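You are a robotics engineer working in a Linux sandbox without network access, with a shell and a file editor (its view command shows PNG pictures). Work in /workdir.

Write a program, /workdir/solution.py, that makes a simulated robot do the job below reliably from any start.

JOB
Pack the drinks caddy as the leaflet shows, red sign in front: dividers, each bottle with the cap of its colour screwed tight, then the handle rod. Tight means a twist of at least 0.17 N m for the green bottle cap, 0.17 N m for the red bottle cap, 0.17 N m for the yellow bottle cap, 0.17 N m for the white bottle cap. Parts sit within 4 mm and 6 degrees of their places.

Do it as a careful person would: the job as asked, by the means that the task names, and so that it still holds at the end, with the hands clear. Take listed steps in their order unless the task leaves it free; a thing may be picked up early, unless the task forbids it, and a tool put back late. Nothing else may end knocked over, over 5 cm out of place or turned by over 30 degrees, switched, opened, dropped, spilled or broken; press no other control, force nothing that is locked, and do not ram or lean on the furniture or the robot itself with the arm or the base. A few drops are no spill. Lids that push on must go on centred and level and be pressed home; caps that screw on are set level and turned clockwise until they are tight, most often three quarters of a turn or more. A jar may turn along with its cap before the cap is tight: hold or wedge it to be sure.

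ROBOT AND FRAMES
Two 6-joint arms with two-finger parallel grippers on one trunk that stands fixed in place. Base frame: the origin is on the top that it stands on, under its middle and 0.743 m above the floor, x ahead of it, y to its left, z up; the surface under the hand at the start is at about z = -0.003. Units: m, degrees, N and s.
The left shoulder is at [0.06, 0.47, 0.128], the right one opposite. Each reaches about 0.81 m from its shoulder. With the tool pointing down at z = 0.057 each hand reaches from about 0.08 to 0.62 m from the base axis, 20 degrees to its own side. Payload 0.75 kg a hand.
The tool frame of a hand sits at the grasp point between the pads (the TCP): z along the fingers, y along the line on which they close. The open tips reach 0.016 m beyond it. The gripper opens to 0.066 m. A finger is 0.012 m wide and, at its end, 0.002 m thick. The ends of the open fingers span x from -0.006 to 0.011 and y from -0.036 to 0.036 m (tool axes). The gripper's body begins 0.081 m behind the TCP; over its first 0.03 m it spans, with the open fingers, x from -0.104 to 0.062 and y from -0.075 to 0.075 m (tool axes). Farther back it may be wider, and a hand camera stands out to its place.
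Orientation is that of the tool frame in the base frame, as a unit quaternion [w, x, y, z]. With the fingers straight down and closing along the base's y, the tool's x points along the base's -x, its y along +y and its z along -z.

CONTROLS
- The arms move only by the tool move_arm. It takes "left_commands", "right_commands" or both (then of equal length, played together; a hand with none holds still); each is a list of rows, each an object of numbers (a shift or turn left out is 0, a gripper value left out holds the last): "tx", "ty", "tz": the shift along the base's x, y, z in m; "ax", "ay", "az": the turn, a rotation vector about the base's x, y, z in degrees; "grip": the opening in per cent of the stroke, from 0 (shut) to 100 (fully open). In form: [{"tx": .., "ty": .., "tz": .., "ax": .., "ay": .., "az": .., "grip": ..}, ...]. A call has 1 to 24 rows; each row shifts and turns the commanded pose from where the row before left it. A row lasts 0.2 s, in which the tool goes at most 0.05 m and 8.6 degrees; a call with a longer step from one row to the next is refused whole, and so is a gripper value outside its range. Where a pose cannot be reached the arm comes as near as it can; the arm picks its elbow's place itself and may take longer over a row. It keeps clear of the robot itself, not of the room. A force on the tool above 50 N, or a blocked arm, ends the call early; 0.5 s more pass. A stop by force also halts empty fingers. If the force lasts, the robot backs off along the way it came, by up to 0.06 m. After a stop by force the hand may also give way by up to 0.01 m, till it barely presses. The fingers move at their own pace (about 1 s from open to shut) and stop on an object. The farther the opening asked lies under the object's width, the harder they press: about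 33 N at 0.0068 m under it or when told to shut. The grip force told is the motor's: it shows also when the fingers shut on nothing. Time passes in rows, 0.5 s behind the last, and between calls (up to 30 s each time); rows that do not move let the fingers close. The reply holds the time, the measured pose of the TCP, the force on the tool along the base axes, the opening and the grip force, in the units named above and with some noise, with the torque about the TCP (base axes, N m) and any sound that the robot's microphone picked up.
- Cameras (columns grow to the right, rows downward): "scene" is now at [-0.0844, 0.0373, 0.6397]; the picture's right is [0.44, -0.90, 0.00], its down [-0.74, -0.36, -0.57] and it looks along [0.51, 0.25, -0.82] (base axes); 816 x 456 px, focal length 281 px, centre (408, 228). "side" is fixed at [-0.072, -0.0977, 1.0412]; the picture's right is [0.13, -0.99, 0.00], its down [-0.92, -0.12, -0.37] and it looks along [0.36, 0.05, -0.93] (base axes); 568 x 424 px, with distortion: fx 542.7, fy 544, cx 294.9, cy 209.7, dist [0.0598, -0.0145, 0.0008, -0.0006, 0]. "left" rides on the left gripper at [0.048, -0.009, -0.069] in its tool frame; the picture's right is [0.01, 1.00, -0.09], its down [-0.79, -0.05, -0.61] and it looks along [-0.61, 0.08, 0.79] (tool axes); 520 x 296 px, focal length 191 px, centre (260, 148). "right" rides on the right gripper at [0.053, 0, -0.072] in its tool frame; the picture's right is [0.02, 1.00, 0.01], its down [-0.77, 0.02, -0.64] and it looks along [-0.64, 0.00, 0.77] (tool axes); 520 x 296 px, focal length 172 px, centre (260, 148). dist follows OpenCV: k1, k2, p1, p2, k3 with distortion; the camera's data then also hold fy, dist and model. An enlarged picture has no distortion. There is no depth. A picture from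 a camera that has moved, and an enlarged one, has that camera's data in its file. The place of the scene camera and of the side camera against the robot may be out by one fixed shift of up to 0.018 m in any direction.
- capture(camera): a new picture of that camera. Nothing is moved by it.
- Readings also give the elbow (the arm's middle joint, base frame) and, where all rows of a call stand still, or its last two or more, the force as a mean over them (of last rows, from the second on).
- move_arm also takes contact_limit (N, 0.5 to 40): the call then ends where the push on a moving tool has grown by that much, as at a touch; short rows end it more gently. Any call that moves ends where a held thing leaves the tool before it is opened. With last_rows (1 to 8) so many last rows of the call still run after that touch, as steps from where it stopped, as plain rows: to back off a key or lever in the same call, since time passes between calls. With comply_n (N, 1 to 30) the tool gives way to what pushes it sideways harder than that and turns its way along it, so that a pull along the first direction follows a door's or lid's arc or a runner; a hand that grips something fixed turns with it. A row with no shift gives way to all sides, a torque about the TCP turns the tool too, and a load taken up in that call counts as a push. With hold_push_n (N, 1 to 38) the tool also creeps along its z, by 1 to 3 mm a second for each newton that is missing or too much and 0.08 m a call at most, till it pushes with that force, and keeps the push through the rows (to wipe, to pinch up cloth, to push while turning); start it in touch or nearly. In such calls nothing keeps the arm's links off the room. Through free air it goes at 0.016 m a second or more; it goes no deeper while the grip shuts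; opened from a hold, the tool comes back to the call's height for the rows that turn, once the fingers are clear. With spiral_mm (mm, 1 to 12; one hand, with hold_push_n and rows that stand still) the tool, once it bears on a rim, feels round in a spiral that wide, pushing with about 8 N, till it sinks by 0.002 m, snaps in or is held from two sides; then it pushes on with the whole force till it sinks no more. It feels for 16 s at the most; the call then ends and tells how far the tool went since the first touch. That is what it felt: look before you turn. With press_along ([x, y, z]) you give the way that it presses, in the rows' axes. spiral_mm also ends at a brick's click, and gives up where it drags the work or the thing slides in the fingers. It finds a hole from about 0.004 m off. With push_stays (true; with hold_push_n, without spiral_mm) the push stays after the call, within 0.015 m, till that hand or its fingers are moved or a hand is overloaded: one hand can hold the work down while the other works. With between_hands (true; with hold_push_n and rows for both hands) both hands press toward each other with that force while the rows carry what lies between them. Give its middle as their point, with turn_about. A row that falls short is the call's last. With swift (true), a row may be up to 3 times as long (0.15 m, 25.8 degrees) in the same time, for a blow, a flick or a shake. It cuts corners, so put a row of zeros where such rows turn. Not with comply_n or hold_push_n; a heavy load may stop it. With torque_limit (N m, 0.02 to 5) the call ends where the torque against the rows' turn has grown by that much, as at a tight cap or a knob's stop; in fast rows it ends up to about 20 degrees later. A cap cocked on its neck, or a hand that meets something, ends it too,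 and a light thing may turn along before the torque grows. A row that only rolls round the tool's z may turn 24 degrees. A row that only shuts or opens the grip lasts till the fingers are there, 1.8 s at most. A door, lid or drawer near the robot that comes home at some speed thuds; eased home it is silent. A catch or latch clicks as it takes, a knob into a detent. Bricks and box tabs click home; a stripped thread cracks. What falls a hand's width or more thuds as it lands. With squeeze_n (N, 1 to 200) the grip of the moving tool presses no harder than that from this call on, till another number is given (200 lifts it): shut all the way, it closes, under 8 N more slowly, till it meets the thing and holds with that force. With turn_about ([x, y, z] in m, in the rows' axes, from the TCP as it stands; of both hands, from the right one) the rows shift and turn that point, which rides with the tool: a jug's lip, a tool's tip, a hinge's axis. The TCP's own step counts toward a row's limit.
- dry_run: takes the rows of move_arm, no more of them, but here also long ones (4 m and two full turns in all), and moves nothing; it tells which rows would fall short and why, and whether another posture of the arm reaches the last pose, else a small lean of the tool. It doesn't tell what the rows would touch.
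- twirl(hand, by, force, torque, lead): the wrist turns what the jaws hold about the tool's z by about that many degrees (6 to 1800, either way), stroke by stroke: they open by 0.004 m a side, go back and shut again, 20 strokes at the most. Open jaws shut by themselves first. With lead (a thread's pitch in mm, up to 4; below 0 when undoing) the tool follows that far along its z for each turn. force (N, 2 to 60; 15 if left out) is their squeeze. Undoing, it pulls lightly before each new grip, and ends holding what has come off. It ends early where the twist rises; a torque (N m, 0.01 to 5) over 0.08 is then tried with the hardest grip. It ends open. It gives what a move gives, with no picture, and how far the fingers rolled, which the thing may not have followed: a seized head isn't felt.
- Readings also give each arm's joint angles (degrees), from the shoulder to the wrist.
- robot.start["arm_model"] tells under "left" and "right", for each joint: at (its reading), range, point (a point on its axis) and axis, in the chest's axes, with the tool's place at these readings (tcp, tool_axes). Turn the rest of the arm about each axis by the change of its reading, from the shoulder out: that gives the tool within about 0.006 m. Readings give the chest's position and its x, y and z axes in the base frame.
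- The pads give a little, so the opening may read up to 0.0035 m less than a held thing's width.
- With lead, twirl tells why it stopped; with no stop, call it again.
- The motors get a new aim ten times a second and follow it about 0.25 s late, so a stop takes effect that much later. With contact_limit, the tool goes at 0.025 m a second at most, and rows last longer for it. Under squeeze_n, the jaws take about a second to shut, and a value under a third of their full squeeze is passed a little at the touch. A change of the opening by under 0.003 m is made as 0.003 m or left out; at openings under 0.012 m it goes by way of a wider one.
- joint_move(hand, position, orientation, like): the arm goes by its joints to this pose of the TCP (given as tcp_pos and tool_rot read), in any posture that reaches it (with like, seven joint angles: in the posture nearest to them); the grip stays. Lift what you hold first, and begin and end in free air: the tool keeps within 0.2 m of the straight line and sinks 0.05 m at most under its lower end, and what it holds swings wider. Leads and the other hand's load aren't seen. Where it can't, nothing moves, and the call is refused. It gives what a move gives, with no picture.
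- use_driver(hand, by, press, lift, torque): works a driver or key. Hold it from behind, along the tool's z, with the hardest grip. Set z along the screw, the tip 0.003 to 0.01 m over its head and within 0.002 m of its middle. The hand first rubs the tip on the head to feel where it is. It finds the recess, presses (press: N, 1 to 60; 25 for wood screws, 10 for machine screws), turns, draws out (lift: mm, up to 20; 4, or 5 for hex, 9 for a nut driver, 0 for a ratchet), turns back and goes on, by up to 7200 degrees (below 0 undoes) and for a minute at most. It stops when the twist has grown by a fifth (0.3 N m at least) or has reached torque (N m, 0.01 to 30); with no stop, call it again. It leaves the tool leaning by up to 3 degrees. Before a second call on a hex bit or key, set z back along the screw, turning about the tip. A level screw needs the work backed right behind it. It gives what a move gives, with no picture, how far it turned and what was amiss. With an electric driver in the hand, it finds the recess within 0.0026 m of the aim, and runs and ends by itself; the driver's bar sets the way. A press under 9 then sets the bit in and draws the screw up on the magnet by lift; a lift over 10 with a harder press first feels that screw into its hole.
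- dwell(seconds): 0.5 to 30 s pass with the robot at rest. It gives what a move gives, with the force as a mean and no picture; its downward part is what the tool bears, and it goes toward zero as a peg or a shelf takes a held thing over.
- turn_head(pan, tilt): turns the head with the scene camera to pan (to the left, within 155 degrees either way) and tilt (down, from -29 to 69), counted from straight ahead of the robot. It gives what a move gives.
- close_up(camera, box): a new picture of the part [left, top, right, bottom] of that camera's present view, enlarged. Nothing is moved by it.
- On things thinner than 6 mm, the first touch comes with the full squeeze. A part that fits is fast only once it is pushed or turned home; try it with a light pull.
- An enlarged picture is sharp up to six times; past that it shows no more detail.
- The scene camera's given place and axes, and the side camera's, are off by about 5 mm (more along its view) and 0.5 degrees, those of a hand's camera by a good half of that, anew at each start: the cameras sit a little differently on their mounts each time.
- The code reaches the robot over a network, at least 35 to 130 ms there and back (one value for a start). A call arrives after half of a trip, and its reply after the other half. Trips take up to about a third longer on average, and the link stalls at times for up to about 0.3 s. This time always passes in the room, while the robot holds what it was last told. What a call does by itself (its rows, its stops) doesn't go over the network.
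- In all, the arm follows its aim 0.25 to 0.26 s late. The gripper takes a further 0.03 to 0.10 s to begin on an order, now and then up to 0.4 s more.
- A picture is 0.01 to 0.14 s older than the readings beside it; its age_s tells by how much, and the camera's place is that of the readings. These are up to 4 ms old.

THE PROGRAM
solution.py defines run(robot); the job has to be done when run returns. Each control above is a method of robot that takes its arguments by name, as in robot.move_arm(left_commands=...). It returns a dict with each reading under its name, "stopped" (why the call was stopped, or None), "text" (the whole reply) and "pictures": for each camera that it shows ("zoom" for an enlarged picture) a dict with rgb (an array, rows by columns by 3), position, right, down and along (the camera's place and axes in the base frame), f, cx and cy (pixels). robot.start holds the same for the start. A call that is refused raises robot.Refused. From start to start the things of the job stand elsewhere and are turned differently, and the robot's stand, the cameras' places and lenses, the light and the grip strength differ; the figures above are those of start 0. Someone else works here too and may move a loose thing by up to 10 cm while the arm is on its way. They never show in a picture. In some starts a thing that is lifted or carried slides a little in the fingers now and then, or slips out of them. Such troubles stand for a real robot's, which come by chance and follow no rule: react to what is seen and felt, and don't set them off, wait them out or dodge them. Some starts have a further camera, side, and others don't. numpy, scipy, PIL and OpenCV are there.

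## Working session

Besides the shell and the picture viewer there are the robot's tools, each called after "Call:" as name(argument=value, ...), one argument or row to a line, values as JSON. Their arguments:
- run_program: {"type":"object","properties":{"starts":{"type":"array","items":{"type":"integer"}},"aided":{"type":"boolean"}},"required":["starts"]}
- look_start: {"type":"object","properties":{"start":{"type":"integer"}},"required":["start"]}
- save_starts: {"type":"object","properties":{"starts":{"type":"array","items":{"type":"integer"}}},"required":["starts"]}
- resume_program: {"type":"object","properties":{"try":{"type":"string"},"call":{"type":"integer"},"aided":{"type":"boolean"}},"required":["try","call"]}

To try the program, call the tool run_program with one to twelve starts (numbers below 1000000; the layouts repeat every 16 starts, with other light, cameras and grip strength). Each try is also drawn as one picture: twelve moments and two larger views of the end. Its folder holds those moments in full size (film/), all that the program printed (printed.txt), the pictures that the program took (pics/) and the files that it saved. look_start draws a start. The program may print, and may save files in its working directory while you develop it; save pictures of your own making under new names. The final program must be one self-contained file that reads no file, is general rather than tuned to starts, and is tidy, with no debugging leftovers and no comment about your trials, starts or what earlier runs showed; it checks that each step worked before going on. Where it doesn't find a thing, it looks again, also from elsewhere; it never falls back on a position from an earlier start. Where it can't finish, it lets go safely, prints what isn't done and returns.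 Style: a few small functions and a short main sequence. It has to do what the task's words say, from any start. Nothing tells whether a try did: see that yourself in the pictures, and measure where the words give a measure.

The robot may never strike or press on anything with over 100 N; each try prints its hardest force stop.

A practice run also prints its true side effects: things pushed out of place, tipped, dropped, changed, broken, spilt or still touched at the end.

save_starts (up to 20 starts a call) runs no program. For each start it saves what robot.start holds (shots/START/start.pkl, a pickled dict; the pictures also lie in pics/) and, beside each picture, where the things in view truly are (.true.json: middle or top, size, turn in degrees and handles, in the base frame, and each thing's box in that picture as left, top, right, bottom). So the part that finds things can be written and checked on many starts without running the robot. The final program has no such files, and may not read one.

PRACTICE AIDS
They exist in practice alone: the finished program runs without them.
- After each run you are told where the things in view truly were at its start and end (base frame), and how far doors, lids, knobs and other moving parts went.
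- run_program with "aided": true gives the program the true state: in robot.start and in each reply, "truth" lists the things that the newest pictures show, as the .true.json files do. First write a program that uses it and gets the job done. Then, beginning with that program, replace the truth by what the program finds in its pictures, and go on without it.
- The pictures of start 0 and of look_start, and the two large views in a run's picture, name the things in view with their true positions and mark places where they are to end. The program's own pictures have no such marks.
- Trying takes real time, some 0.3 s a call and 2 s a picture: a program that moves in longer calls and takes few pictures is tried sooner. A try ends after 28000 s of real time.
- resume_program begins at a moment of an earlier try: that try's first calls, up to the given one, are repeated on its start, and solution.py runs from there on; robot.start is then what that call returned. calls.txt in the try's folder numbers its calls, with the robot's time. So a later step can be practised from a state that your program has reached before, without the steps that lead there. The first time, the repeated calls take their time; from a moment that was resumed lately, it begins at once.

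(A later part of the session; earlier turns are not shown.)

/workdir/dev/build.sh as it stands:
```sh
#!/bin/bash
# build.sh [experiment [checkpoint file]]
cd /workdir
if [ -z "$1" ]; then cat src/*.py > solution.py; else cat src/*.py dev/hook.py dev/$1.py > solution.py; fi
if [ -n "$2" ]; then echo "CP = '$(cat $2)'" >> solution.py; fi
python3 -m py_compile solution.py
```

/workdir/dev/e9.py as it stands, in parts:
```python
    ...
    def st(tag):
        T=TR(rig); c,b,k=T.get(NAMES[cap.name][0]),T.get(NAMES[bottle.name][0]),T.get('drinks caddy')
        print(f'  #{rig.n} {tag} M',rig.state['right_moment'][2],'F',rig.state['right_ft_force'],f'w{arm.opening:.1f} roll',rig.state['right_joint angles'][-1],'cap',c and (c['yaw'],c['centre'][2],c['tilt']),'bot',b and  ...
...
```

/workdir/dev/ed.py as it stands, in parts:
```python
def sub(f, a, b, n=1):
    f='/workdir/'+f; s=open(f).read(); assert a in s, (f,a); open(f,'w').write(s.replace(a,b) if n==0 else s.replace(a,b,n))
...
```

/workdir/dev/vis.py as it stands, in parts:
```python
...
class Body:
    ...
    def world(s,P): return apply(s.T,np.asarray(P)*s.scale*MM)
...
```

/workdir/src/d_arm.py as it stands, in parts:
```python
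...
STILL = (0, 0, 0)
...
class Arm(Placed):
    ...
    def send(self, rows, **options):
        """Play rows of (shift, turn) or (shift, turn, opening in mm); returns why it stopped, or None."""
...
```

```bash
cd /workdir && cat src/e_finding.py src/f_planning.py src/g_handling.py src/h_job.py
```

```text
# ---------------------------------------------------------------- finding the parts

ZONE = ((0.04, 0.6), (-0.27, 0.45))
TINTS = {"caddy": (0.14, 0.23), "long divider": (0.13, 0.21), "short divider": (0.24, 0.27), "rod": (0.11, 0.27),
         "green cap": (-0.48, 0.43), "red cap": (0.83, 0), "yellow cap": (0.13, 0.88), "white cap": (0, -0.04),
         "green bottle": (-0.06, 0.52), "red bottle": (0.9, -0.27), "yellow bottle": (0.25, 0.9),
         "white bottle": (0.01, -0.02)}
KINDS = {"caddy": CADDY, "bottle": BOTTLE, "cap": CAP, "long divider": LONG, "short divider": SHORT, "rod": ROD}
YAW_STEP = {BOTTLE: 15, CAP: 180}
REST_HEIGHT = {CADDY: 0, BOTTLE: 5 * MM, ROD: 25 * MM}


def freedom(body, slide, sink, turn):
    """Standard deviations of the pose of a body at rest: all stand upright but the rod."""
    tilt = min(turn, 3) if body.shape is ROD else 0.1
    return [slide, slide, sink, tilt, tilt, turn * (body.shape is not CAP)]


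def tint_error(tints, name):
    """How far tints are from a part's own, which may look paler or deeper."""
    own = np.array(TINTS[name])
    return norm(tints - np.clip(tints @ own / (own @ own), 0.7, 1.6)[..., None] * own, axis=-1)


def coloured_points(shape):
    """Where a shape shows its colour: a bottle does on its shoulder."""
    return shape.skin[abs(shape.skin[:, 2] - 94) < 8] if shape is BOTTLE else shape.skin


def colour_error(view, body, others):
    return tint_error(view.tint(body.world(coloured_points(body.shape)), [body, *others]), body.name)


def proposals(view, part, height, others, count):
    """Upright bodies, anywhere in the zone, where the picture has the part's edges and colour."""
    shape, scale, tile, rows = part.shape, part.scale, 0.14, []
    colour = np.exp(-0.5 * (tint_error(view.tints(), part.name) / (0.06 + 0.08 * norm(TINTS[part.name]))) ** 2)
    skin = np.random.default_rng(0).choice(coloured_points(shape), 40)
    offsets = grid(*[np.arange(-tile / 2, tile / 2, 5 * MM)] * 2, (0, ))
    motions = motions_of(Placed(np.eye(4)), np.c_[offsets / MM, 0 * offsets])
    for middle in grid(*(np.arange(low + tile / 2, high + tile / 3, tile) for low, high in ZONE), (height,)):
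        for yaw in range(0, 180, YAW_STEP.get(shape, 5)):
            trial = Body("", shape, pose(middle, rot(0, 0, yaw)), scale)
            coloured = view.sample(colour[None], 0, trial.world(skin), motions)
            near = np.flatnonzero(coloured > 0.15)
            if len(near):
                scores = Outline(view, [trial], count=100).scores(motions[near], view.closeness(3))
                scores = scores * view.contains(trial.bounds()).mean() + 0.3 * np.minimum(coloured[near], 0.6)
                rows += [(scores[k], *(middle + offsets[near[k]]), yaw) for k in peaks(scores, offsets[near], 0.025, 5)]
    rows, found = np.reshape(rows, (-1, 5)), []
    for place in rows[peaks(rows[:, 0], rows[:, 1:4], 0.02, 8 * count), 1:4]:
        here = rows[norm(rows[:, 1:4] - place, axis=1) < 0.012]
        turns = np.c_[np.cos(np.radians(2 * here[:, 4])), np.sin(np.radians(2 * here[:, 4]))]
        found.append([Body("", shape, pose(row[1:4], rot(0, 0, row[4])), scale)
                      for row in here[peaks(here[:, 0], turns, 0.9, 4 if shape is BOTTLE else 1)]])
    found = [bodies for bodies in found if in_sight(view, bodies[0], others) > 0.5 and not overlaps(bodies[0], others, 6)]
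    return sum(found[:count], [])


def overlaps(body, others, depth=2.3):
    """Whether it lies within another body. Thin parts stand well apart."""
    points = body.world(np.vstack([body.shape.skin, body.shape.corners.mean(0)]))
    return any(other.shape.distance(other.local(points)) < (3 if {body.shape, other.shape} == {LONG, SHORT} else -depth)
               for other in others)


def in_sight(view, body, others):
    return len(view.edges(body, others)) / max(len(view.edges(body)), 1)


def merit(view, body, others):
    """How much a body at its pose looks like the part that it is named for."""
    share = fit([view], [body], {body: freedom(body, 2, 1, 2)}, others, (1.5, 1))[body]
    return share * min(1, 0.5 + in_sight(view, body, others)) - colour_error(view, body, others)


def locate(view, wanted, others, least):
    """Search a picture for parts of one shape, and tell them by colour."""
    shape = wanted[0].shape
    sizes = (0.94, 1, 1.06) if shape is CADDY else (1,)
    trials = [Body(part.name, shape, body.T, part.scale * size) for part in wanted
              for body in proposals(view, part, REST_HEIGHT.get(shape, 8 * MM), others, 4 - len(sizes) // 2) for size in sizes]
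    for body in trials:
        search(body, freedom(body, 3, 2, 5), [view], [body], others)
        fit([view], [body], {body: freedom(body, 3, 2, 4)}, others, scale_sd=0.03 * (shape is CADDY))
    for _ in wanted:
        merits = {body: merit(view, body, others) for body in trials if not overlaps(body, others)}
        best = max(merits, key=merits.get, default=None)
        if not best or merits[best] < least:
            return
        part = next(part for part in wanted if part.name == best.name)
        part.carrier, part.T, part.scale, part.known = None, best.T, best.scale, True
        others, trials = [*others, part], [body for body in trials if body.name != best.name]


def face_sign(view, caddy):
    """Turn the caddy's frame so that its -y wall is the one with the red sign."""
    if caddy.local(view.T[:3, 3])[1] > 0:
        caddy.T = nudged(caddy.T, turn=(0, 0, 180))
    red_green, green_blue = view.tint(caddy.world(grid(span(36, 6), (-57.3,), range(15, 42, 4))), [caddy])
    if red_green - green_blue < 0.08:
        caddy.T = nudged(caddy.T, turn=(0, 0, 180))


def find_missing(rig, view, least):
    for shape in KINDS.values():
        missing = [part for part in rig.parts.values() if part.shape is shape and not part.known]
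        if missing and (shape is CADDY or rig.caddy.known):
            for part in missing:
                part.scale = rig.caddy.scale
            locate(view, missing, rig.known(), least)
            if shape is CADDY and rig.caddy.known:
                face_sign(view, rig.caddy)


# ---------------------------------------------------------------- planning

def clearances(rig, T, opening, load=None, ignore=None):
    """The room in mm between each part and a hand at T with its load."""
    tool = Placed(T)
    moving = [Body("", hand_shape(round(opening)), carrier=tool)]
    moving += [Body("", load.shape, load.seat, load.scale, tool)] if load else []
    return np.array([min(body.distance(part) for body in moving) for part in rig.known()
                     if part is not ignore and not (load and part.rides(load))] + [30])


def leg_cost(rig, arm, start, goal):
    """The length of a straight move, plus penalties for passing near things or the ends of the arm's range."""
    poses = arm.line(start, goal, 0.02)
    cost = norm(gap(start, goal)[0])
    for T in poses[1:]:
        room = clearances(rig, T, arm.opening, arm.load)
        low = (apply(T, arm.pivot()[:3, 3])[2] - rig.caddy.T[2, 3]) / MM - 20
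        cost += 0.1 * (np.maximum(1 - np.r_[room, low] / 20, 0) ** 3).sum() + 3 * (room < 0).sum()
        cost += 5 * max(0.2 - arm.slack(T), 0) + 0.3 * max(T[0, 3] - 0.45, 0)
    return cost


def travel(rig, arm, goal):
    """Go to a pose by the cheapest way: straight, or by a detour at either end."""
    sides = ((0, 0), (-0.07, 0), (0.07, 0), (0, 0.1 * arm.side), (-0.1, 0.17 * arm.side))
    detours = [STILL] + [(*side, up) for up in (0.03, 0.08, 0.14) for side in sides]
    exits = [(leg_cost(rig, arm, arm.T, T) * any(d), T) for d in detours for T in [nudged(arm.T, d)]]
    entries = [(leg_cost(rig, arm, T, goal) * any(d), T) for d in detours for T in [nudged(goal, d)]]
    ways = sorted(((a + b + norm(gap(A, B)[0]), a + b, A, B) for a, A in exits for b, B in entries), key=lambda w: w[0])
    best = np.inf, None, None
    for least, ends, A, B in ways[:120]:
        if least < best[0]:
            best = min(best, (ends + leg_cost(rig, arm, A, B), A, B), key=lambda w: w[0])
    for T in (*best[1:], goal):
        if norm(np.r_[arm.miss(T)]) > 12 or T is goal:
            arm.reach(T)


def grasp(part, point, azimuth, tilt):
    """The pose of the tool, in the part's frame, that pinches one of its points."""
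    return part.at(point, rot(0, 0, azimuth) @ rot(0, tilt, 0) @ DOWN) @ pose(-PINCH)


def ease(rig, arm, T, opening, part):
    """How comfortable a hand pose is: below 0 it is out of reach or collides, 1 is all that can be asked."""
    slack = min(arm.slack(T), arm.slack(raised(T, 0.08)) + 0.1, arm.slack(along(T, -0.06)) + 0.1, 1)
    return slack if slack < 0 else min(2 * slack, 1, clearances(rig, T, opening, ignore=part).min() / 15)


def choose(rig, arms, part, grasps, goals, opening):
    """The best (merit, arm, grasp, goal) to take a part from where it is to one of the goals."""
    options = []
    for arm in arms:
        rated = {}
        for hold, bonus in grasps:
            T = part.T @ hold
            here = ease(rig, arm, T, opening + 14, part) + 0.2
            bonus -= 0.0005 * norm(gap(arm.T, T)[1]) + 0.1 * norm(gap(arm.T, T)[0])
            for goal in goals if here > 0 else ():
                key = tuple((goal.T @ hold).round(3).flat)
                there = rated[key] = rated.get(key) or ease(rig, arm, goal.T @ hold, opening + 8, part)
                options.append((min(here, there) + 0.1 * (here + there) + bonus, arm, hold, goal))
    return max(options, key=lambda option: option[0], default=(-1, None, None, None))


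# ---------------------------------------------------------------- handling

CADDY_SPOT = pose((0.185, -0.04, 0), rot(0, 0, -90))
PLAY = [1.5, 0.5, 1.5, 1.5, 3, 1]
IN_SIGHT = np.array([(0.1, -0.2, 0), (0.1, 0.42, 0), (0.56, -0.22, 0.15), (0.52, 0.42, 0.05)])


def look(rig, arm, target, margin=25, witness=False):
    """Correct the poses of an arm, its load and a target by its camera, and by the other arm's as a witness.

    Returns the share of each part's edges that was seen.
    """
    arms = [arm] + [other for other in rig.arms if witness and other is not arm]
    points = np.vstack([part.bounds(margin) for part in rig.known() if target.rides(part) or part is arm.load])
    views, known = [rig.view(points, a) for a in arms], rig.known()
    scene = [part for part in known if not part.rides(arm)]
    if target.rides(rig.caddy) and target in scene and margin < 50:
        scene = [part for part in scene if part.rides(rig.caddy)]
    free = {a: a.doubt() for a in arms}
    for a, view in zip(arms, views):
        match(a, free[a], [view], scene, known, (0, 2, 4, 7) if free[a][0] < 2 else (1, 1.5, 2.2))
        a.seen = a.read
    if arm.load:
        free[arm.load] = PLAY
        match(arm.load, PLAY, views, [arm.load], known)
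    if target.carrier and target is not rig.caddy:
        free[target] = [1.5, 1.5, 0.5, 0.7, 0.7, 3]
    elif target is not rig.caddy:
        free[target] = freedom(target, 3, 1.5, 20 if target.shape is BOTTLE else 3)
        match(target, free[target], views, [target], known, (1, 2))
    return fit(views, scene + [arm.load] * bool(arm.load), free, known, (2, 1.3, 1))


def park(rig, arm):
    """Take an arm aside, from where it watches the caddy through its open fingers."""
    at = np.array([0.05, 0.285 * arm.side, 0.23])
    x, y, _ = (rig.caddy.T if rig.caddy.known else CADDY_SPOT)[:3, 3] - at
    travel(rig, arm, pose(at, rot(0, 0, np.degrees(np.arctan2(y, x))) @ rot(0, -15, 0) @ DOWN))
    if arm.opening < STROKE - 3:
        arm.grip(STROKE)


def gauge(rig):
    """The head cannot tell size from distance: scale the parts about it till the fingertips look their true size."""
    eye, ratios = rig.head.T[:3, 3], []
    for arm in rig.arms:
        look(rig, arm, rig.caddy, 120)
        tips = Body("fingertips", fingertip_shape(STROKE), arm.T)
        view = rig.view(tips.bounds(15))
        view.hands = []
        share = match(tips, [4, 4, 4, 0.2, 0.2, 0.2], [view], [tips], (), (1, 2))
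        show('tips', view, [tips]); print('gauge', share, rig.caddy.scale * norm(tips.T[:3, 3] - eye) / norm(arm.T[:3, 3] - eye), G(arm.T, tips.T))
        if share > 0.35:
            ratios.append(norm(tips.T[:3, 3] - eye) / norm(arm.T[:3, 3] - eye))
    ratio = np.clip(np.mean(ratios or 1), 0.96, 1.04)
    for thing in [*rig.arms, *rig.known()]:
        thing.T = nudged(thing.T, (ratio - 1) * (thing.T[:3, 3] - eye))
    for part in rig.known():
        part.scale *= ratio


def survey(rig):
    """Find the parts whose places are not known: by the head camera, and then by each hand's from above."""
    if len(rig.known()) < len(rig.parts):
        find_missing(rig, rig.view(IN_SIGHT), 0.5)
    for arm, x, y, yaw in ((rig.right, 0.36, -0.19, 55), (rig.left, 0.28, 0.3, -85)):
        if len(rig.known()) < len(rig.parts) and rig.caddy.known and not arm.load:
            travel(rig, arm, pose((x, y, 0.26), rot(0, 0, yaw) @ DOWN))
            look(rig, arm, rig.caddy, 400)
            find_missing(rig, rig.view(grid((0.12, 0.55), (y + 0.05, y - 0.25 * arm.side), (0, 0.12)), arm), 0.45)
            park(rig, arm)


def pick(rig, arms, part, grasps, goals, width):
    """Take hold of a part so that it can go to one of the goals. Returns the arm and that goal."""
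    width *= part.scale
    for back, margin in ((0.07, 80), (0.03, 20)):
        merit, arm, hold, goal = choose(rig, arms, part, grasps, goals, width)
        if merit < 0:
            raise Trouble(f"there is no way to take the {part.name}")
        arms = [arm]
        if abs(arm.opening - min(width + 18, STROKE)) > 3:
            arm.grip(width + 18)
        travel(rig, arm, along(part.T @ hold, -back))
        if look(rig, arm, part, margin)[part] < 0.3:
            part.known = False
            raise Trouble(f"the {part.name} is not where it was")
    arm.feed(part.T @ hold, (part.T @ hold)[:3, 2], 6, 8)
    arm.grip(0)
    print('grip', part.name, f'{arm.opening / part.scale:.1f}', part.local(apply(arm.T, PINCH)))
    if abs(arm.opening - width + 1.5) > 3.5:
        raise Trouble(f"the fingers missed the {part.name}")
    part.ride(arm)
    part.seat[1, 3] -= apply(part.seat @ hold, PINCH)[1]
    arm.load = part
    return arm, goal


def release(arm, carrier=None, wider=10):
    """Let go of the load and draw the fingers back."""
    arm.load.ride(carrier)
    arm.load = None
    arm.grip(arm.opening + wider)
    arm.reach(along(arm.T, -0.045), 0.012)


def holding(arm, T):
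    """The tool pose that puts the load at T."""
    return T @ inv(arm.load.seat)


def descend(rig, arm, place, *heights):
    """Lower the load by eye to each of some heights over a place (mm); a look comes before each."""
    target = next((part for part in reversed(rig.known()) if place.rides(part)), rig.caddy)
    for height in heights:
        if arm.miss(holding(arm, above(place, height * MM).T))[0][2] < -2 or height == heights[-1]:
            if look(rig, arm, target, 10, witness=True)[rig.caddy] < 0.35:
                raise Trouble("the caddy is not where it was")
            if not arm.feed(holding(arm, above(place, height * MM).T)):
                return False
    return True


def enter(rig, arm, mouth, asides):
    """Lower the load through a mouth. Where it meets the rim, lift it and try again a little aside (mm)."""
    for aside in asides:
        if descend(rig, arm, Placed(pose(np.r_[aside, 0] * MM), mouth), 15, 5, -9):
            return
        arm.shift((0, 0, 30))
    raise Trouble(f"the {arm.load.name} does not go in")


def find_caddy(rig):
    """Find the caddy and what it holds by the head camera, also if it was moved."""
    contents = [part for part in rig.known() if part.rides(rig.caddy)]
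    for margin, widths in ((30, (1, 2)), (130, (4, 8, 10))):
        view = rig.view(rig.caddy.bounds(margin))
        if match(rig.caddy, freedom(rig.caddy, 5, 0.2, 2.5), [view], contents, rig.known(), widths) > 0.45:
            return
    raise Trouble("the caddy cannot be found")


# ---------------------------------------------------------------- the job

CELLS = {"green": (-30.5, -26.3), "red": (30.5, -26.3), "yellow": (-30.5, 26.3), "white": (30.5, 26.3)}


def prepare(rig):
    for arm in rig.arms:
        rig.calibrate(arm)
        arm.move(raised(arm.T, 0.04))
        park(rig, arm)
    rig.aim_head(8, 56)
    survey(rig)
    gauge(rig)


def in_caddy(rig, point, yaw=0):
    return Placed(rig.caddy.at(point, rot(0, 0, yaw)), rig.caddy)


def above(place, height, yaw=0):
    return Placed(nudged(place.seat, (0, 0, height), (0, 0, yaw)), place.carrier)


def place_caddy(rig):
    caddy = rig.caddy
    spot = Placed(raised(CADDY_SPOT, caddy.T[2, 3]))
    grasps = [(grasp(caddy, (x, 0, CADDY_TOP - 15), azimuth, 0), 0) for x in (-POST_X, POST_X) for azimuth in (-90, 90)]
    arm, _ = pick(rig, rig.arms, caddy, grasps, [spot], 9)
    arm.reach(raised(arm.T, 0.04), 0.01)
    arm.move(holding(arm, pose(above(spot, 0.04).T[:3, 3], caddy.T[:3, :3])), 0.02)
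    arm.move(holding(arm, above(spot, 0.04).T))
    descend(rig, arm, spot, 15, -6)
    release(arm)
    caddy.T = spot.T
    park(rig, arm)
    find_caddy(rig)


def insert_divider(rig, name):
    caddy, part = rig.caddy, rig.parts[name]
    long = part.shape is LONG
    places = [in_caddy(rig, (0, 0, FLOOR + 22 * long), yaw + 90 * (not long)) for yaw in (0, 180)]
    grasps = [(grasp(part, (x, 0, DIVIDER_TOP - 9), azimuth, tilt), -(0.003 if long else 0.01) * abs(x) - 0.002 * abs(tilt))
              for x in (-30, -24, -18, -13, 13, 18, 24, 30) for azimuth in (0, 180) for tilt in range(-36, 37, 4)]
    arm, place = pick(rig, [rig.left], part, grasps, places, 5)
    arm.reach(raised(arm.T, 0.04), 0.012)
    mouth = above(place, RIB_TOP * caddy.scale * MM - place.seat[2, 3])
    entry = max((above(mouth, 0.034, yaw) for yaw in ((-40, 40) if long else (0,))),
                key=lambda p: clearances(rig, holding(arm, p.T), 5, part).min())
    travel(rig, arm, holding(arm, above(entry, 0.006).T))
    if long:
        descend(rig, arm, entry, -4, -10)
        arm.move(holding(arm, above(mouth, 0.022).T))
    enter(rig, arm, mouth, [(0, y) for y in (0, 0, 0.7, -0.7, 0, 1.3, -1.3, 0)])
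    print('FED', arm.feed(holding(arm, place.T), step=6, limit=6))
    look(rig, arm, caddy, 10, witness=True)
    release(arm, caddy)
    part.seat[2, 3] = FLOOR * caddy.scale * MM
    park(rig, arm)


def insert_bottle(rig, colour):
    caddy, part = rig.caddy, rig.parts[f"{colour} bottle"]
    places = [in_caddy(rig, (*CELLS[colour], FLOOR), yaw) for yaw in (0, 180)]
    grasps = [(grasp(part, (0, 0, 121), azimuth, tilt), -0.004 * abs(tilt))
              for azimuth in range(0, 360, 15) for tilt in (-45, -30, -15, 0, 15, 30)]
    if choose(rig, [rig.right], part, grasps, places, 26)[0] < 0.5:
        spots = [Placed(pose((0.3, -0.25, caddy.T[2, 3]), rot(0, 0, yaw))) for yaw in range(0, 360, 60)]
        arm, spot = pick(rig, [rig.right], part, grasps, spots, 26)
        arm.reach(raised(arm.T, 0.03), 0.01)
        travel(rig, arm, holding(arm, above(spot, 0.025).T))
        arm.feed(holding(arm, above(spot, -0.02).T))
        release(arm)
        part.T = spot.T
    arm, place = pick(rig, [rig.right], part, grasps, places, 26)
    arm.reach(raised(arm.T, 0.03), 0.01)
    mouth = above(place, DIVIDER_TOP * caddy.scale * MM)
    travel(rig, arm, holding(arm, above(mouth, 0.03).T))
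    enter(rig, arm, mouth, [(0, 0)] * 4)
    print('FED', arm.feed(holding(arm, above(place, -0.004).T), step=6, limit=6))
    look(rig, arm, caddy, 10, witness=True)
    release(arm, caddy, 8)


def set_cap(rig, colour):
    cap, bottle = rig.parts[f"{colour} cap"], rig.parts[f"{colour} bottle"]
    places = [Placed(bottle.at((0, 0, NECK_TOP - 12), rot(0, 0, yaw)), bottle) for yaw in range(0, 360, 15)]
    grasps = [(grasp(cap, (0, 0, 13), azimuth, tilt), -0.006 * abs(tilt))
              for azimuth in range(0, 360, 30) for tilt in (-30, -15, 0, 15, 30)]
    arm, place = pick(rig, [rig.left], cap, grasps, places, 35)
    arm.reach(raised(arm.T, 0.04), 0.012)
    mouth = above(place, 12 * cap.scale * MM)
    travel(rig, arm, holding(arm, above(mouth, 0.035).T))
    print('DESC', descend(rig, arm, mouth, 18, 6, -20))
    look(rig, arm, bottle, 10, witness=True)
    print('cap on bottle', bottle.local(cap.T[:3, 3]), gap(bottle.T, cap.T)[1])
    release(arm, bottle, 8)
    park(rig, arm)
```

```bash
cd /workdir && cat dev/hook.py dev/e8.py dev/e9.py dev/mock.py dev/brief.py dev/tw.py dev/ed.py dev/lib.py
```

```text
# ---- development only
import pickle, time, os
np.set_printoptions(precision=2, suppress=True, linewidth=170)
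_n = [0]
def show(tag, view, bodies, others=()):
    k = 1.5 if view.size[0] < 600 else 1.0
    im = cv2.resize(view.rgb[:, :, ::-1].copy(), None, fx=k, fy=k, interpolation=cv2.INTER_CUBIC)
    for n, b in enumerate(bodies):
        for p in view.project(b.world(b.shape.points[view.edges(b, [*bodies, *others])])):
            cv2.circle(im, tuple(np.int32(((p + 0.5) * k - 0.5) * 16)), 11, [(255, 0, 0), (0, 255, 0), (255, 0, 255), (255, 255, 0)][n % 4], -1, cv2.LINE_AA, 4)
    _n[0] += 1
    cv2.putText(im, f'{_n[0]} {tag}', (5, 18), 0, 0.6, (0, 255, 255), 2)
    cv2.imwrite(f'v{_n[0]:03d}_{tag}.jpg', im, [cv2.IMWRITE_JPEG_QUALITY, 88])
def G(A, B):
    s, t = gap(A, B); return f'{s*1000} {t}'
def TR(rig): return {t['name']: t for t in rig.state.get('truth', [])}
NAMES = {'caddy': ('drinks caddy', CADDY), 'long divider': ('long pale divider', LONG), 'short divider': ('short dark divider', SHORT), 'rod': ('handle rod', ROD),
         **{f'{c} cap': (f'{c} bottle cap', CAP) for c in ('green', 'red', 'yellow', 'white')},
         **{f'{c} bottle': (f'{n} bottle', BOTTLE) for c, n in (('green', 'cane juice'), ('red', 'rose drink'), ('yellow', 'turmeric drink'), ('white', 'coconut milk'))}}
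def true_bodies(truth, s=None):
    T = {t['name']: t for t in truth}; out = {}
    s = s or T['drinks caddy']['size'][2] / 0.1953
    for n, (tn, sh) in NAMES.items():
        if tn in T:
            t = T[tn]; z = t['centre'][2] if n == 'rod' else t['foot_top_z'][0]
            out[n] = Body(n, sh, pose((*t['centre'][:2], z), rot(0, 0, t['yaw'])), s)
    return out
def rel(rig, b):
    """estimated and true pose of b in the caddy frame (mm, yaw)"""
    T = TR(rig); c = rig.caddy
    e = np.r_[apply(inv(c.T), b.world(b.shape.middle)) * 1000, wrap(heading(b.T) - heading(c.T), 180)]
    t, tc = T.get(NAMES[b.name][0]), T.get('drinks caddy')
    if not t or not tc: return f'est {e}'
    C = pose((*tc['centre'][:2], tc['foot_top_z'][0]), rot(0, 0, tc['yaw']))
    return f"est {e} true {np.r_[apply(inv(C), t['centre']) * 1000, wrap(t['yaw'] - tc['yaw'], 180)]} tilt {t['tilt']}"
def trace_calls():
    g = globals()
    logf = open('log.txt', 'w'); import builtins
    g['say'] = builtins.print
    g['print'] = lambda *a, **k: builtins.print(*a, file=logf, flush=True)
    _locate = g['locate']
    def locate(view, wanted, others, least):
        t0 = time.time(); _locate(view, wanted, others, least)
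        print('locate', [(p.name, p.known) for p in wanted], f'{time.time() - t0:.0f}s')
    g['locate'] = locate
    _find = g['find_missing']
    def find_missing(rig, view, least):
        _find(rig, view, least); show('find', view, rig.known())
    g['find_missing'] = find_missing
    _view = Rig.view
    def view(self, points, arm=None):
        v = _view(self, points, arm); self.recent = (getattr(self, 'recent', []) + [v])[-2:]; return v
    Rig.view = view
    _call = Rig.call
    def call(self, control, **k):
        self.n = getattr(self, 'n', 0) + 1
        r = _call(self, control, **k)
        if control == 'close_up': self.shots = getattr(self, 'shots', [])[-3:] + [{**r['pictures']['zoom'], 'rgb': cv2.imencode('.png', np.asarray(r['pictures']['zoom']['rgb'], np.uint8))[1]}]
        if r.get('stopped'): print(f'   #{self.n} STOP', r['stopped'])
        if 'sound' in r and r['sound']: print(f'   #{self.n} sound', r['sound'])
        return r
    Rig.call = call
    _look = g['look']
    def look(rig, arm, target, *a, **k):
        T0 = arm.T; t0 = time.time(); rig.recent = []; rig.shots = []; before = snapshot(rig)
        s = _look(rig, arm, target, *a, **k)
        if RECORD: pickle.dump(dict(before=before, after=snapshot(rig), shots=rig.shots, args=(arm.name, target.name, a, k), truth=rig.state.get('truth'), share=s['all']), open(f'k{_n[0] + len(rig.recent):03d}.pkl', 'wb'))
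        for v in rig.recent: show(target.name.replace(' ', '_'), v, rig.known())
        print(f'#{rig.n} v{_n[0]} look {arm.name} {target.name} {s[target]:.2f}', f'load {s[arm.load]:.2f} {rel(rig, arm.load)}' if arm.load else '', 'corr', G(T0, arm.T), f'{time.time() - t0:.0f}s')
        return s
    g['look'] = look
    _fc = g['find_caddy']
    def find_caddy(rig):
        T0 = rig.caddy.T
        try: _fc(rig)
        finally:
            show('head', rig.recent[-1], rig.known()); t = TR(rig).get('drinks caddy')
            print(f'#{rig.n} v{_n[0]} caddy', rig.caddy.T[:3, 3] * 1000, f'{heading(rig.caddy.T):.1f}', 'moved', G(T0, rig.caddy.T), t and (t['centre'], t['yaw']))
    g['find_caddy'] = find_caddy
    _choose = g['choose']
    def choose(rig, arms, part, *a):
        t0 = time.time(); r = _choose(rig, arms, part, *a)
        if r[1]: print(f'choose {part.name} {r[0]:.2f} {r[1].name} at', apply(r[2], PINCH) * 1000, 'z', r[2][:3, 2], 'x', (r[3].T @ r[2])[:3, 0], f'{time.time() - t0:.1f}s')
        return r
    g['choose'] = choose
    _move = Arm.move
    def move(self, goal, *a, **k):
        far = norm(gap(self.T, goal)[0]) > 0.008
        _move(self, goal, *a, **k)
        if far and VERBOSE: print(f'   #{self.rig.n} move {self.name}', goal[:3, 3] * 1000, 'left', G(self.T, goal), 'F', self.rig.state[self.name + '_ft_force'])
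    Arm.move = move
    _feed = Arm.feed
    def feed(self, goal, *a, **k):
        self.steps = []
        r = _feed(self, goal, *a, **k)
        print(f'   #{self.rig.n} feed', r, ' | '.join(self.steps), 'turn', self.miss(goal)[1]); self.steps = None
        return r
    Arm.feed = feed
    _shift = Arm.shift
    def shift(self, *a, **k):
        _shift(self, *a, **k)
        if getattr(self, 'steps', None) is not None:
            import inspect
            g = inspect.currentframe().f_back.f_locals['goal']; m = self.miss(g)[0]; w = inspect.currentframe().f_back.f_locals['way']
            self.steps.append(f'{m[0]:.1f},{m[1]:.1f},{m[2]:.1f} F{-self.force() @ w:.1f}')
    Arm.shift = shift
VERBOSE = False; RECORD = True

import zlib, base64, traceback
def snapshot(rig):
    st = {k: v for k, v in rig.state.items() if k not in ('pictures', 'truth', 'text')}
    st['pictures'] = {k: {**p, 'rgb': np.zeros_like(p['rgb'])} for k, p in rig.state['pictures'].items()}
    d = dict(state=st, n=rig.n, head=rig.head.T, arms=[(a.error, a.camera.seat, a.seen, a.load and a.load.name) for a in rig.arms],
             parts={k: (p.seat, p.scale, p.known, p.carrier and p.carrier.name) for k, p in rig.parts.items()})
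    return base64.b64encode(zlib.compress(pickle.dumps(d))).decode()
def checkpoint(rig, tag):
    open(f'cp_{tag}.txt', 'w').write(snapshot(rig))
    print('CHECKPOINT', tag, rig.n, 'time', rig.state['time_s'])
def restore(robot, text):
    d = pickle.loads(zlib.decompress(base64.b64decode(text)))
    class Rb: start = d['state']
    rig = Rig(Rb); rig.robot = robot; rig.head.T = d['head']; rig.n = d['n']
    who = {**rig.parts, 'left': rig.left, 'right': rig.right, None: None}
    for a, (e, c, s, l) in zip(rig.arms, d['arms']):
        a.error, a.camera.seat, a.seen, a.load = e, c, s, who[l]; a.update()
    for k, (seat, scale, known, carrier) in d['parts'].items():
        p = rig.parts[k]; p.seat, p.scale, p.known, p.carrier = seat, scale, known, who[carrier]
    return rig
def guarded(f):
    def run(robot):
        try: f(robot)
        except Exception:
            print(traceback.format_exc()); say(traceback.format_exc()[-300:])
    return run
def twist_test(rig, colour, limit):
    arm=rig.right; cap, bottle = rig.parts[f"{colour} cap"], rig.parts[f"{colour} bottle"]
    X,Y=CELLS[colour]; az=30 if X*Y<0 else 150
    cap.T=pose(bottle.world((0,0,112)))
    def spot():
        return max((pose(cap.world((0,0,12)), rig.caddy.T[:3,:3]@rot(0,0,a)@DOWN)@pose((-0.002,0,-0.009)) for a in (az,az+180)), key=arm.slack)
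    arm.grip(35*cap.scale+9)
    travel(rig,arm,raised(spot(),0.045))
    look(rig,arm,bottle,10,witness=True); arm.feed(raised(spot(),0.022))
    look(rig,arm,cap,10,witness=True); print('cap',bottle.local(cap.T[:3,3]))
    arm.feed(spot())
    def st(tag):
        T=TR(rig); c,b,k=T.get(NAMES[cap.name][0]),T.get(NAMES[bottle.name][0]),T.get('drinks caddy')
        print(f'  #{rig.n} {tag} M',rig.state['right_moment'][2],'F',rig.state['right_ft_force'],f'w{arm.opening:.1f} roll',rig.state['right_joint angles'][-1],'cap',c and (c['yaw'],c['centre'][2],c['tilt']),'bot',b and (b['yaw'],b['tilt']),'caddy',k and k['yaw'], c and {a:v for a,v in c.items() if a not in ('name','centre','size','yaw','tilt','foot_top_z')})
    z=arm.read[:3,2]
    arm.send([(STILL,-20*z)]); st('start')
    for k in range(18):
        arm.grip(0); st('shut'); m0=rig.state['right_moment'][2]
        for j in range(4):
            stop=arm.send([(STILL,10*z)]); st(f's{k}.{j}')
            if abs(rig.state['right_moment'][2])>limit or stop: break
        done=abs(rig.state['right_moment'][2])>limit or stop
        if k==0 or done: print(rig.state['text'][:600])
        arm.grip(35*cap.scale+7); rig.call('capture',camera='left'); st('open')
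        if done: break
        arm.send([(STILL,-20*z)]*2)
    arm.reach(raised(arm.T,0.08)); park(rig,arm); find_caddy(rig)
trace_calls()
@guarded
def run(robot):
    rig = Rig(robot); t0=time.time()
    prepare(rig); print('scale', rig.caddy.scale, TR(rig) and TR(rig)['drinks caddy']['size'][2]/.1953, time.time()-t0)
    place_caddy(rig); checkpoint(rig,'caddy')
    insert_divider(rig, 'long divider'); find_caddy(rig); checkpoint(rig,'long')
    insert_divider(rig, 'short divider'); find_caddy(rig); checkpoint(rig,'short')
    for c in CELLS: insert_bottle(rig, c); checkpoint(rig,c)
    park(rig, rig.right); find_caddy(rig); checkpoint(rig,'bottles')
    for c in CELLS: set_cap(rig,c); checkpoint(rig,c+'cap')
    twist_test(rig,'green',0.4); checkpoint(rig,'tw1')
    twist_test(rig,'white',0.8); checkpoint(rig,'tw2')
    print(time.time()-t0)
def twist_test(rig, colour, limit):
    arm=rig.right; cap, bottle = rig.parts[f"{colour} cap"], rig.parts[f"{colour} bottle"]
    X,Y=CELLS[colour]; az=30 if X*Y<0 else 150
    cap.T=pose(bottle.world((0,0,112)))
    def spot():
        return max((pose(cap.world((0,0,12)), rig.caddy.T[:3,:3]@rot(0,0,a)@DOWN)@pose((-0.002,0,-0.009)) for a in (az,az+180)), key=arm.slack)
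    arm.grip(35*cap.scale+9)
    travel(rig,arm,raised(spot(),0.045))
    look(rig,arm,bottle,10,witness=True); arm.feed(raised(spot(),0.022))
    look(rig,arm,cap,10,witness=True); print('cap',bottle.local(cap.T[:3,3]))
    arm.feed(spot())
    def st(tag):
        T=TR(rig); c,b,k=T.get(NAMES[cap.name][0]),T.get(NAMES[bottle.name][0]),T.get('drinks caddy')
        print(f'  #{rig.n} {tag} M',rig.state['right_moment'][2],'F',rig.state['right_ft_force'],f'w{arm.opening:.1f} roll',rig.state['right_joint angles'][-1],'cap',c and (c['yaw'],c['centre'][2],c['tilt']),'bot',b and (b['yaw'],b['tilt']),'caddy',k and k['yaw'], c and {a:v for a,v in c.items() if a not in ('name','centre','size','yaw','tilt','foot_top_z')})
    z=arm.read[:3,2]
    arm.send([(STILL,-20*z)]); st('start')
    for k in range(18):
        arm.grip(0); st('shut'); m0=rig.state['right_moment'][2]
        for j in range(4):
            stop=arm.send([(STILL,10*z)]); st(f's{k}.{j}')
            if abs(rig.state['right_moment'][2])>limit or stop: break
        done=abs(rig.state['right_moment'][2])>limit or stop
        if k==0 or done: print(rig.state['text'][:600])
        arm.grip(35*cap.scale+7); rig.call('capture',camera='left'); st('open')
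        if done: break
        arm.send([(STILL,-20*z)]*2)
    arm.reach(raised(arm.T,0.08)); park(rig,arm); find_caddy(rig)
trace_calls()
@guarded
def run(robot):
    rig = restore(robot, CP)
    twist_test(rig,'green',0.4); checkpoint(rig,'tw1')
    twist_test(rig,'red',0.9); checkpoint(rig,'tw2')
"""python3 dev/mock.py layouts... : runs solution.py on an ideal robot with blank pictures (smoke test, reach, clearance)."""
import sys,os,pickle,glob,json,runpy,numpy as np,builtins
from scipy.spatial.transform import Rotation as Ro
os.makedirs('/workdir/w/mock',exist_ok=True); os.chdir('/workdir/w/mock')
def go(n):
    g={'__name__':'s'}; src=open('/workdir/solution.py').read()
    exec(compile(src,'/workdir/solution.py','exec'),g)
    if 'true_bodies' not in g: exec(open('/workdir/dev/hook.py').read(),g)
    g['RECORD']=False; g['show']=lambda *a,**k:None
    st=pickle.load(open(f'/workdir/shots/{n}/start.pkl','rb')); truth={}
    for f in glob.glob(f'/workdir/shots/{n}/pics/*.true.json'):
        d=json.load(open(f)); d=d if isinstance(d,list) else d['things']; truth.update({t['name']:t for t in d})
    TB=g['true_bodies'](truth.values()); rigs=[]; count={'fit':0,'search':0}; worst={}
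    init=g['Rig'].__init__
    def ini(self,*a): init(self,*a); rigs.append(self)
    g['Rig'].__init__=ini
    _fit,_search=g['fit'],g['search']
    def fit(views,bodies,free,*a,**k):
        count['fit']+=1
        if count['fit']%25==1: _fit(views,bodies,free,*a,**k)
        return {b:0.8 for b in [*bodies,'all']}
    def search(thing,*a,**k):
        count['search']+=1
        if count['search']%25==1: T=thing.T; _search(thing,*a,**k); thing.T=T
    g['fit'],g['search']=fit,search
    g['colour_error']=lambda *a:0.0
    def find_missing(rig,view,least):
        for k,p in rig.parts.items():
            if not p.known and k in TB: p.carrier=None; p.T,p.scale,p.known=TB[k].T,TB[k].scale,True
    g['find_missing']=find_missing; g['face_sign']=lambda *a:None
    class Robot:
        start=st
        class Refused(Exception): pass
        def __init__(s): s.n=0
        def reply(s,**k):
            s.n+=1; return {**{a:b for a,b in rigs[-1].state.items() if a!='pictures'},'stopped':None,'text':'','pictures':{},**k}
        def move_arm(s,**k):
            rig=rigs[-1]; out={}
            for arm in rig.arms:
                h=arm.name; rows=k.get(h+'_commands')
                if not rows: continue
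                assert len(rows)<=24
                p=np.array(rig.state[h+'_tcp_pos'],float); R=Ro.from_quat(np.roll(rig.state[h+'_tool_rot'],-1)); w=rig.state[h+'_grip_width']
                for r in rows:
                    d=np.array([r['tx'],r['ty'],r['tz']]); t=np.array([r['ax'],r['ay'],r['az']])
                    roll=np.linalg.norm(np.cross(t,R.as_matrix()[:,2]))<0.3
                    assert np.linalg.norm(d)<=0.05 and np.linalg.norm(t)<=(24 if roll else 8.6),r
                    p=p+d; R=Ro.from_rotvec(t,degrees=True)*R; T=g['nudged'](g['pose'](p,R.as_matrix()),*arm.error)
                    if 'grip' in r:
                        assert 0<=r['grip']<=100; w=r['grip']*0.00066
                        if w<0.002 and rig.known():
                            P=g['apply'](T,g['PINCH']); near=min(rig.known(),key=lambda b:b.shape.distance(b.local(P[None]))-5*(b.shape is g['CAP']))
                            w={'caddy':9,'divider':5,'bottle':26,'cap':35,'rod':14}[near.name.split()[-1]]*near.scale*.001-.001 if near.shape.distance(near.local(P[None]))<3 else 0
                    sl=arm.slack(T)
                    if sl<0.05 and s.n>8: worst[h,'slack']=min(worst.get((h,'slack'),(9,)),(round(float(sl),2),s.n,str(np.round(arm.joints(T),2)),str(np.round(T[:3,3],2))))
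                    hand=g['Body']('',g['hand_shape'](round(w*1000)),T)
                    for b in rig.known():
                        if b.rides(arm) or b.shape.distance(b.local(g['apply'](T,g['PINCH'])[None]))<12: continue
                        dd=hand.distance(b)
                        if dd<3.5: key=(h,arm.load and arm.load.name,b.name); worst[key]=min(worst.get(key,(9,)),(round(float(dd),1),s.n))
                out.update({h+'_tcp_pos':list(p),h+'_tool_rot':list(np.roll(R.as_quat(),1)),h+'_grip_width':w,h+'_ft_force':[0,0,1.0]})
            if 'torque_limit' in k and s.n%7==0: out['stopped']='torque'
            return s.reply(**out)
        def turn_head(s,**k): return s.reply()
        def dwell(s,**k): return s.reply()
        def pic(s,c): p=st['pictures'][c]; return {**p,'rgb':np.full_like(p['rgb'],90)}
        def capture(s,camera): return s.reply(pictures={camera:s.pic(camera)})
        def close_up(s,camera,box): return s.reply(pictures={'zoom':s.pic(camera)})
    r=Robot(); g['run'](r); builtins.print(n,'calls',r.n,worst)
for n in sys.argv[1:]: go(int(n))
import sys,re
# brief.py log [from] [to]: one compact line per phase
t=open(sys.argv[1]).read()
if len(sys.argv)>2: t=t[t.index(sys.argv[2]):]
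if len(sys.argv)>3 and sys.argv[3] in t: t=t[:t.index(sys.argv[3])]
out=[]
for l in t.splitlines():
    if l.startswith('Traceback'): out.append('\n'+t.strip().splitlines()[-1][:150]); break
    m=re.match(r'#(\d+) v(\d+) look (\w+) (.+?) (\d\.\d\d) +(load (\d\.\d\d) est \[(.*?)\]( true \[(.*?)\] tilt (\d+))?)?',l)
    if m:
        s=f'v{m[2]}:{m[5][1:]}'
        if m[7]: s+=f'/{m[7][1:]}'
        if m[10]:
            e=[float(a)-float(b) for a,b in zip(m[8].split(),m[10].split())]; e[3]=(e[3]+90)%180-90
            if max(map(abs,e[:3]))>1.9 or int(m[11])>2: s+='!'+','.join(f'{v:.0f}' for v in e)+f't{m[11]}'
        out.append(s)
    elif ' feed ' in l:
        F=re.findall(r'(-?[\d.]+) F(-?[\d.]+)',l)
        out.append('ok' if 'True' in l else f'BLOCK({F[-1][0]},F{F[-1][1]})' if F else 'BLOCK')
    elif l.startswith('CHECK'): out.append('|'+' '.join(l.split()[1:3])+'\n')
    elif l.startswith('choose'): m=re.match(r'choose (.*?) (-?\d\.\d\d) (.)',l); out.append(f'ch{m[3]}{m[2]}')
    elif l.startswith(('locate','FED')): pass
    else: out.append('<'+re.sub(r' +',' ',l.strip())[:130]+'>')
print(' '.join(out))
import sys,re
out=''
for l in open(sys.argv[1]):
    m=re.match(r' +#\d+ (\S+) M (\S+) F \[(.*?)\] w(\S+) roll (\S+) (.*)',l)
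    if not m: out+=l[:170] if not l.startswith(('left','right','chest','head')) else ''
    elif m[1] in('open','start'): out+=f' | {m[2]} {m[6]}\n'
    elif m[1]=='shut': out+=f'w{m[4]} Fz{m[3].split()[-1]} {m[2]}@{m[5]}:'
    else: out+=f' {m[2]}'+(f'@{m[5]}' if m[1][-1]=='3' or abs(float(m[2]))>.25 else '')
print(out)
def sub(f, a, b, n=1):
    f='/workdir/'+f; s=open(f).read(); assert a in s, (f,a); open(f,'w').write(s.replace(a,b) if n==0 else s.replace(a,b,n))
def cut(f, a, b, new):
    f='/workdir/'+f; s=open(f).read(); i=s.index(a); j=s.index(b,i) if b else len(s); open(f,'w').write(s[:i]+new+s[j:])
A,B,C,D,E,F,G,H=['src/'+n+'.py' for n in 'a_geometry b_shapes c_vision d_arm e_finding f_planning g_handling h_job'.split()]
import glob,pickle,sys,os
src=''.join(open(f).read() for f in sorted(glob.glob('/workdir/src/*.py')))+open('/workdir/dev/hook.py').read()
exec(compile(src,'solution','exec'))
def overlay(view,bodies,others=(),k=1.0,tag=''):
    im = cv2.resize(view.rgb[:, :, ::-1].copy(), None, fx=k, fy=k, interpolation=cv2.INTER_CUBIC)
    for n, b in enumerate(bodies):
        for p in view.project(b.world(b.shape.points[view.edges(b, [*bodies, *others])])):
            cv2.circle(im, tuple(np.int32(((p + 0.5) * k - 0.5) * 16)), 10, [(255, 0, 0), (0, 255, 0), (255, 0, 255), (255, 255, 0)][n % 4], -1, cv2.LINE_AA, 4)
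    cv2.putText(im, tag, (5, 18), 0, 0.6, (0, 255, 255), 2)
    return im
sys.path.insert(0,'/workdir/dev')
from mont import mont
import json
def fake(n, canonical=True):
    class Rb: start=pickle.load(open(f'/workdir/shots/{n}/start.pkl','rb'))
    rig=Rig(Rb); truth={}
    for f in glob.glob(f'/workdir/shots/{n}/pics/*.true.json'):
        d=json.load(open(f)); d=d if isinstance(d,list) else d['things']
        truth.update({t['name']:t for t in d})
    for k,b in true_bodies(truth.values()).items():
        p=rig.parts[k]; p.T,p.scale,p.known=b.T,b.scale,True
    if canonical: rig.caddy.T=raised(CADDY_SPOT,rig.caddy.T[2,3])
    for a in rig.arms: a.seat=pose((0.2,0.36*a.side,0.27),rot(0,0,-75*a.side)@DOWN)
    return rig
def replay(f, which='before'):
    d=pickle.load(open(f,'rb')); shots=[{**s,'rgb':cv2.imdecode(s['rgb'],1)} for s in d['shots']]
    class Rb:
        def close_up(self,**k): return {'pictures':{'zoom':shots[0 if k['camera']==d['args'][0] else 1]}}
    rig=restore(Rb(), d[which]); rig.state['truth']=d['truth'] or []
    arm=getattr(rig,d['args'][0]); other=[a for a in rig.arms if a is not arm][0]
    views=[View(s,a.camera,[x.hand() for x in rig.arms]) for s,a in zip(shots,(arm,other))]
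    return rig,arm,rig.parts[d['args'][1]],views,d
```

```bash
cd /workdir && ls runs | tail -8 && tail -5 runs/022_start2/calls.txt | cut -c1-200 && grep CHECK runs/022_start2/log.txt && wc -l runs/022_start2/calls.txt && python3 dev/tw.py runs/022_start2/log.txt | cut -c1-220 | tail -28
```

```text
020_start2
020_start3
020_start4
021_start0
021_start2
021_start3
021_start5
022_start2
830 842.5 s move_arm
831 843.7 s move_arm
832 844.5 s move_arm
833 845.5 s move_arm
834 845.6 s close_up
CHECKPOINT tw1 663 time 702.8
CHECKPOINT tw2 834 time 845.5
834 runs/022_start2/calls.txt
CHECKPOINT tw1 663 time 702.8
#668 v7 look right red bottle 0.63  corr [0.13 1.17 0.16] [-0.2   0.43  0.18] 2s
   #675 feed True -0.2,-0.1,-20.7 F3.5 | -1.3,-0.3,-17.9 F2.3 | -0.4,-0.3,-13.0 F2.2 | -0.5,-0.7,-9.7 F2.4 | 0.5,-0.2,-6.7 F1.3 | 0.1,0.5,-2.9 F3.4 | -0.3,-0.7,1.0 F1.3 t#677 v9 look right red cap 0.63  corr [ 0.09 -0.15
cap [ -0.29  -0.44 112.77]
   #682 feed True -0.0,-0.1,-14.2 F2.8 | -0.1,0.3,-11.0 F2.5 | 0.5,-0.1,-7.8 F2.3 | 0.5,-0.3,-3.4 F3.3 | 0.9,0.6,0.3 F2.9 turn [-0.22  0.03 -0.03]
 | 0.0 cap (73.0, 0.124, 0) bot (97.0, 0) caddy -82.0 {}
w33.2 Fz0.3 0.0@-73.2: 0.02 0.06 0.04 0.02@-33.6time_s: 727.1
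 | 0.04 cap (34.0, 0.124, 0) bot (92.0, 0) caddy -82.0 {}
w34.0 Fz0.5 0.02@-73.1: 0.04 0.05 -0.01 0.04@-33.5 | 0.06 cap (-5.0, 0.124, 0) bot (88.0, 0) caddy -82.0 {}
w34.0 Fz0.8 -0.07@-73.0: 0.06 0.04 0.01 -0.01@-33.5 | -0.04 cap (-45.0, 0.123, 0) bot (85.0, 0) caddy -82.0 {}
w33.2 Fz-0.3 0.02@-73.0: 0.06 0.07 0.07 0.06@-33.5 | 0.04 cap (-85.0, 0.123, 0) bot (85.0, 0) caddy -82.0 {}
w34.0 Fz1.0 0.05@-72.9: 0.11 0.08 0.05 0.01@-33.6 | -0.03 cap (-123.0, 0.123, 0) bot (85.0, 0) caddy -82.0 {}
w34.3 Fz2.0 -0.07@-73.0: -0.01 0.03 0.0 0.0@-33.4 | -0.01 cap (-163.0, 0.122, 0) bot (86.0, 0) caddy -82.0 {}
w33.5 Fz0.5 0.01@-72.8: 0.0 0.07 0.04 0.07@-33.6 | 0.01 cap (157.0, 0.122, 0) bot (85.0, 0) caddy -82.0 {}
w33.8 Fz0.0 -0.04@-73.1: 0.04 0.04 0.04 -0.01@-33.8 | -0.01 cap (118.0, 0.122, 0) bot (85.0, 0) caddy -82.0 {}
w34.3 Fz1.8 -0.04@-73.0: 0.03 0.05 0.05 0.06@-33.7 | -0.05 cap (79.0, 0.121, 0) bot (86.0, 0) caddy -82.0 {}
w33.8 Fz0.8 -0.01@-73.0: 0.05 0.05 0.08 0.08@-33.7 | -0.02 cap (40.0, 0.121, 0) bot (86.0, 0) caddy -82.0 {}
w33.5 Fz2.5 -0.1@-73.0: 0.03 0.06 -0.03 0.04@-34.0 | -0.02 cap (2.0, 0.121, 0) bot (86.0, 0) caddy -82.0 {}
w34.3 Fz0.8 -0.01@-73.3: 0.07 0.03 0.0 0.05@-33.9 | -0.03 cap (-38.0, 0.12, 0) bot (85.0, 0) caddy -82.0 {}
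w34.0 Fz-0.6 0.0@-72.9: 0.09 0.03 0.07 0.05@-33.8 | -0.01 cap (-77.0, 0.12, 0) bot (85.0, 0) caddy -82.0 {}
w33.2 Fz-0.3 0.0@-73.1: 0.06 0.03 0.09 0.05@-33.7 | 0.03 cap (-116.0, 0.12, 0) bot (87.0, 0) caddy -82.0 {}
w34.0 Fz-0.2 -0.03@-73.2: 0.02 0.04 0.05 0.01@-33.9 | 0.04 cap (-156.0, 0.119, 0) bot (86.0, 0) caddy -82.0 {}
w34.0 Fz0.1 -0.06@-73.3: 0.1 0.03 0.07 0.03@-33.9 | 0.05 cap (165.0, 0.119, 0) bot (85.0, 0) caddy -82.0 {}
w33.2 Fz0.6 0.03@-73.3: 0.04 0.04 0.07 -0.03@-33.5 | 0.0 cap (125.0, 0.119, 0) bot (85.0, 0) caddy -82.0 {}
w34.0 Fz1.8 -0.04@-73.2: 0.05 0.05 0.08 0.04@-33.7 | 0.04 cap (86.0, 0.118, 0) bot (85.0, 0) caddy -82.0 {}
#834 v10 caddy [175.83 -65.15  11.47] -82.0 moved [-0.27 -0.97 -0.07] [ 0.01 -0.1  -0.12] ([0.172, -0.062, 0.089], -82.0)
CHECKPOINT tw2 834 time 845.5
```

```bash
cd /workdir && python3 - <<'E'
exec(open('/workdir/dev/ed.py').read())
sub('dev/e9.py',"stop=arm.send([(STILL,10*z)]); st(f's{k}.{j}')","stop=arm.send([(STILL,10*z)]+[(STILL,STILL)]*5); st(f's{k}.{j}')")
sub('dev/e9.py',"range(18)","range(12)")
sub('dev/e9.py',"bottle.world((0,0,112))","bottle.world((0,0,109.5))")
sub('dev/e9.py',"cap.world((0,0,12))","cap.world((0,0,11))")
sub('dev/e9.py',"'green',0.4","'green',0.3")
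E
dev/build.sh e9 runs/022_start2/cp_tw2.txt
```

```text
(no output)
```

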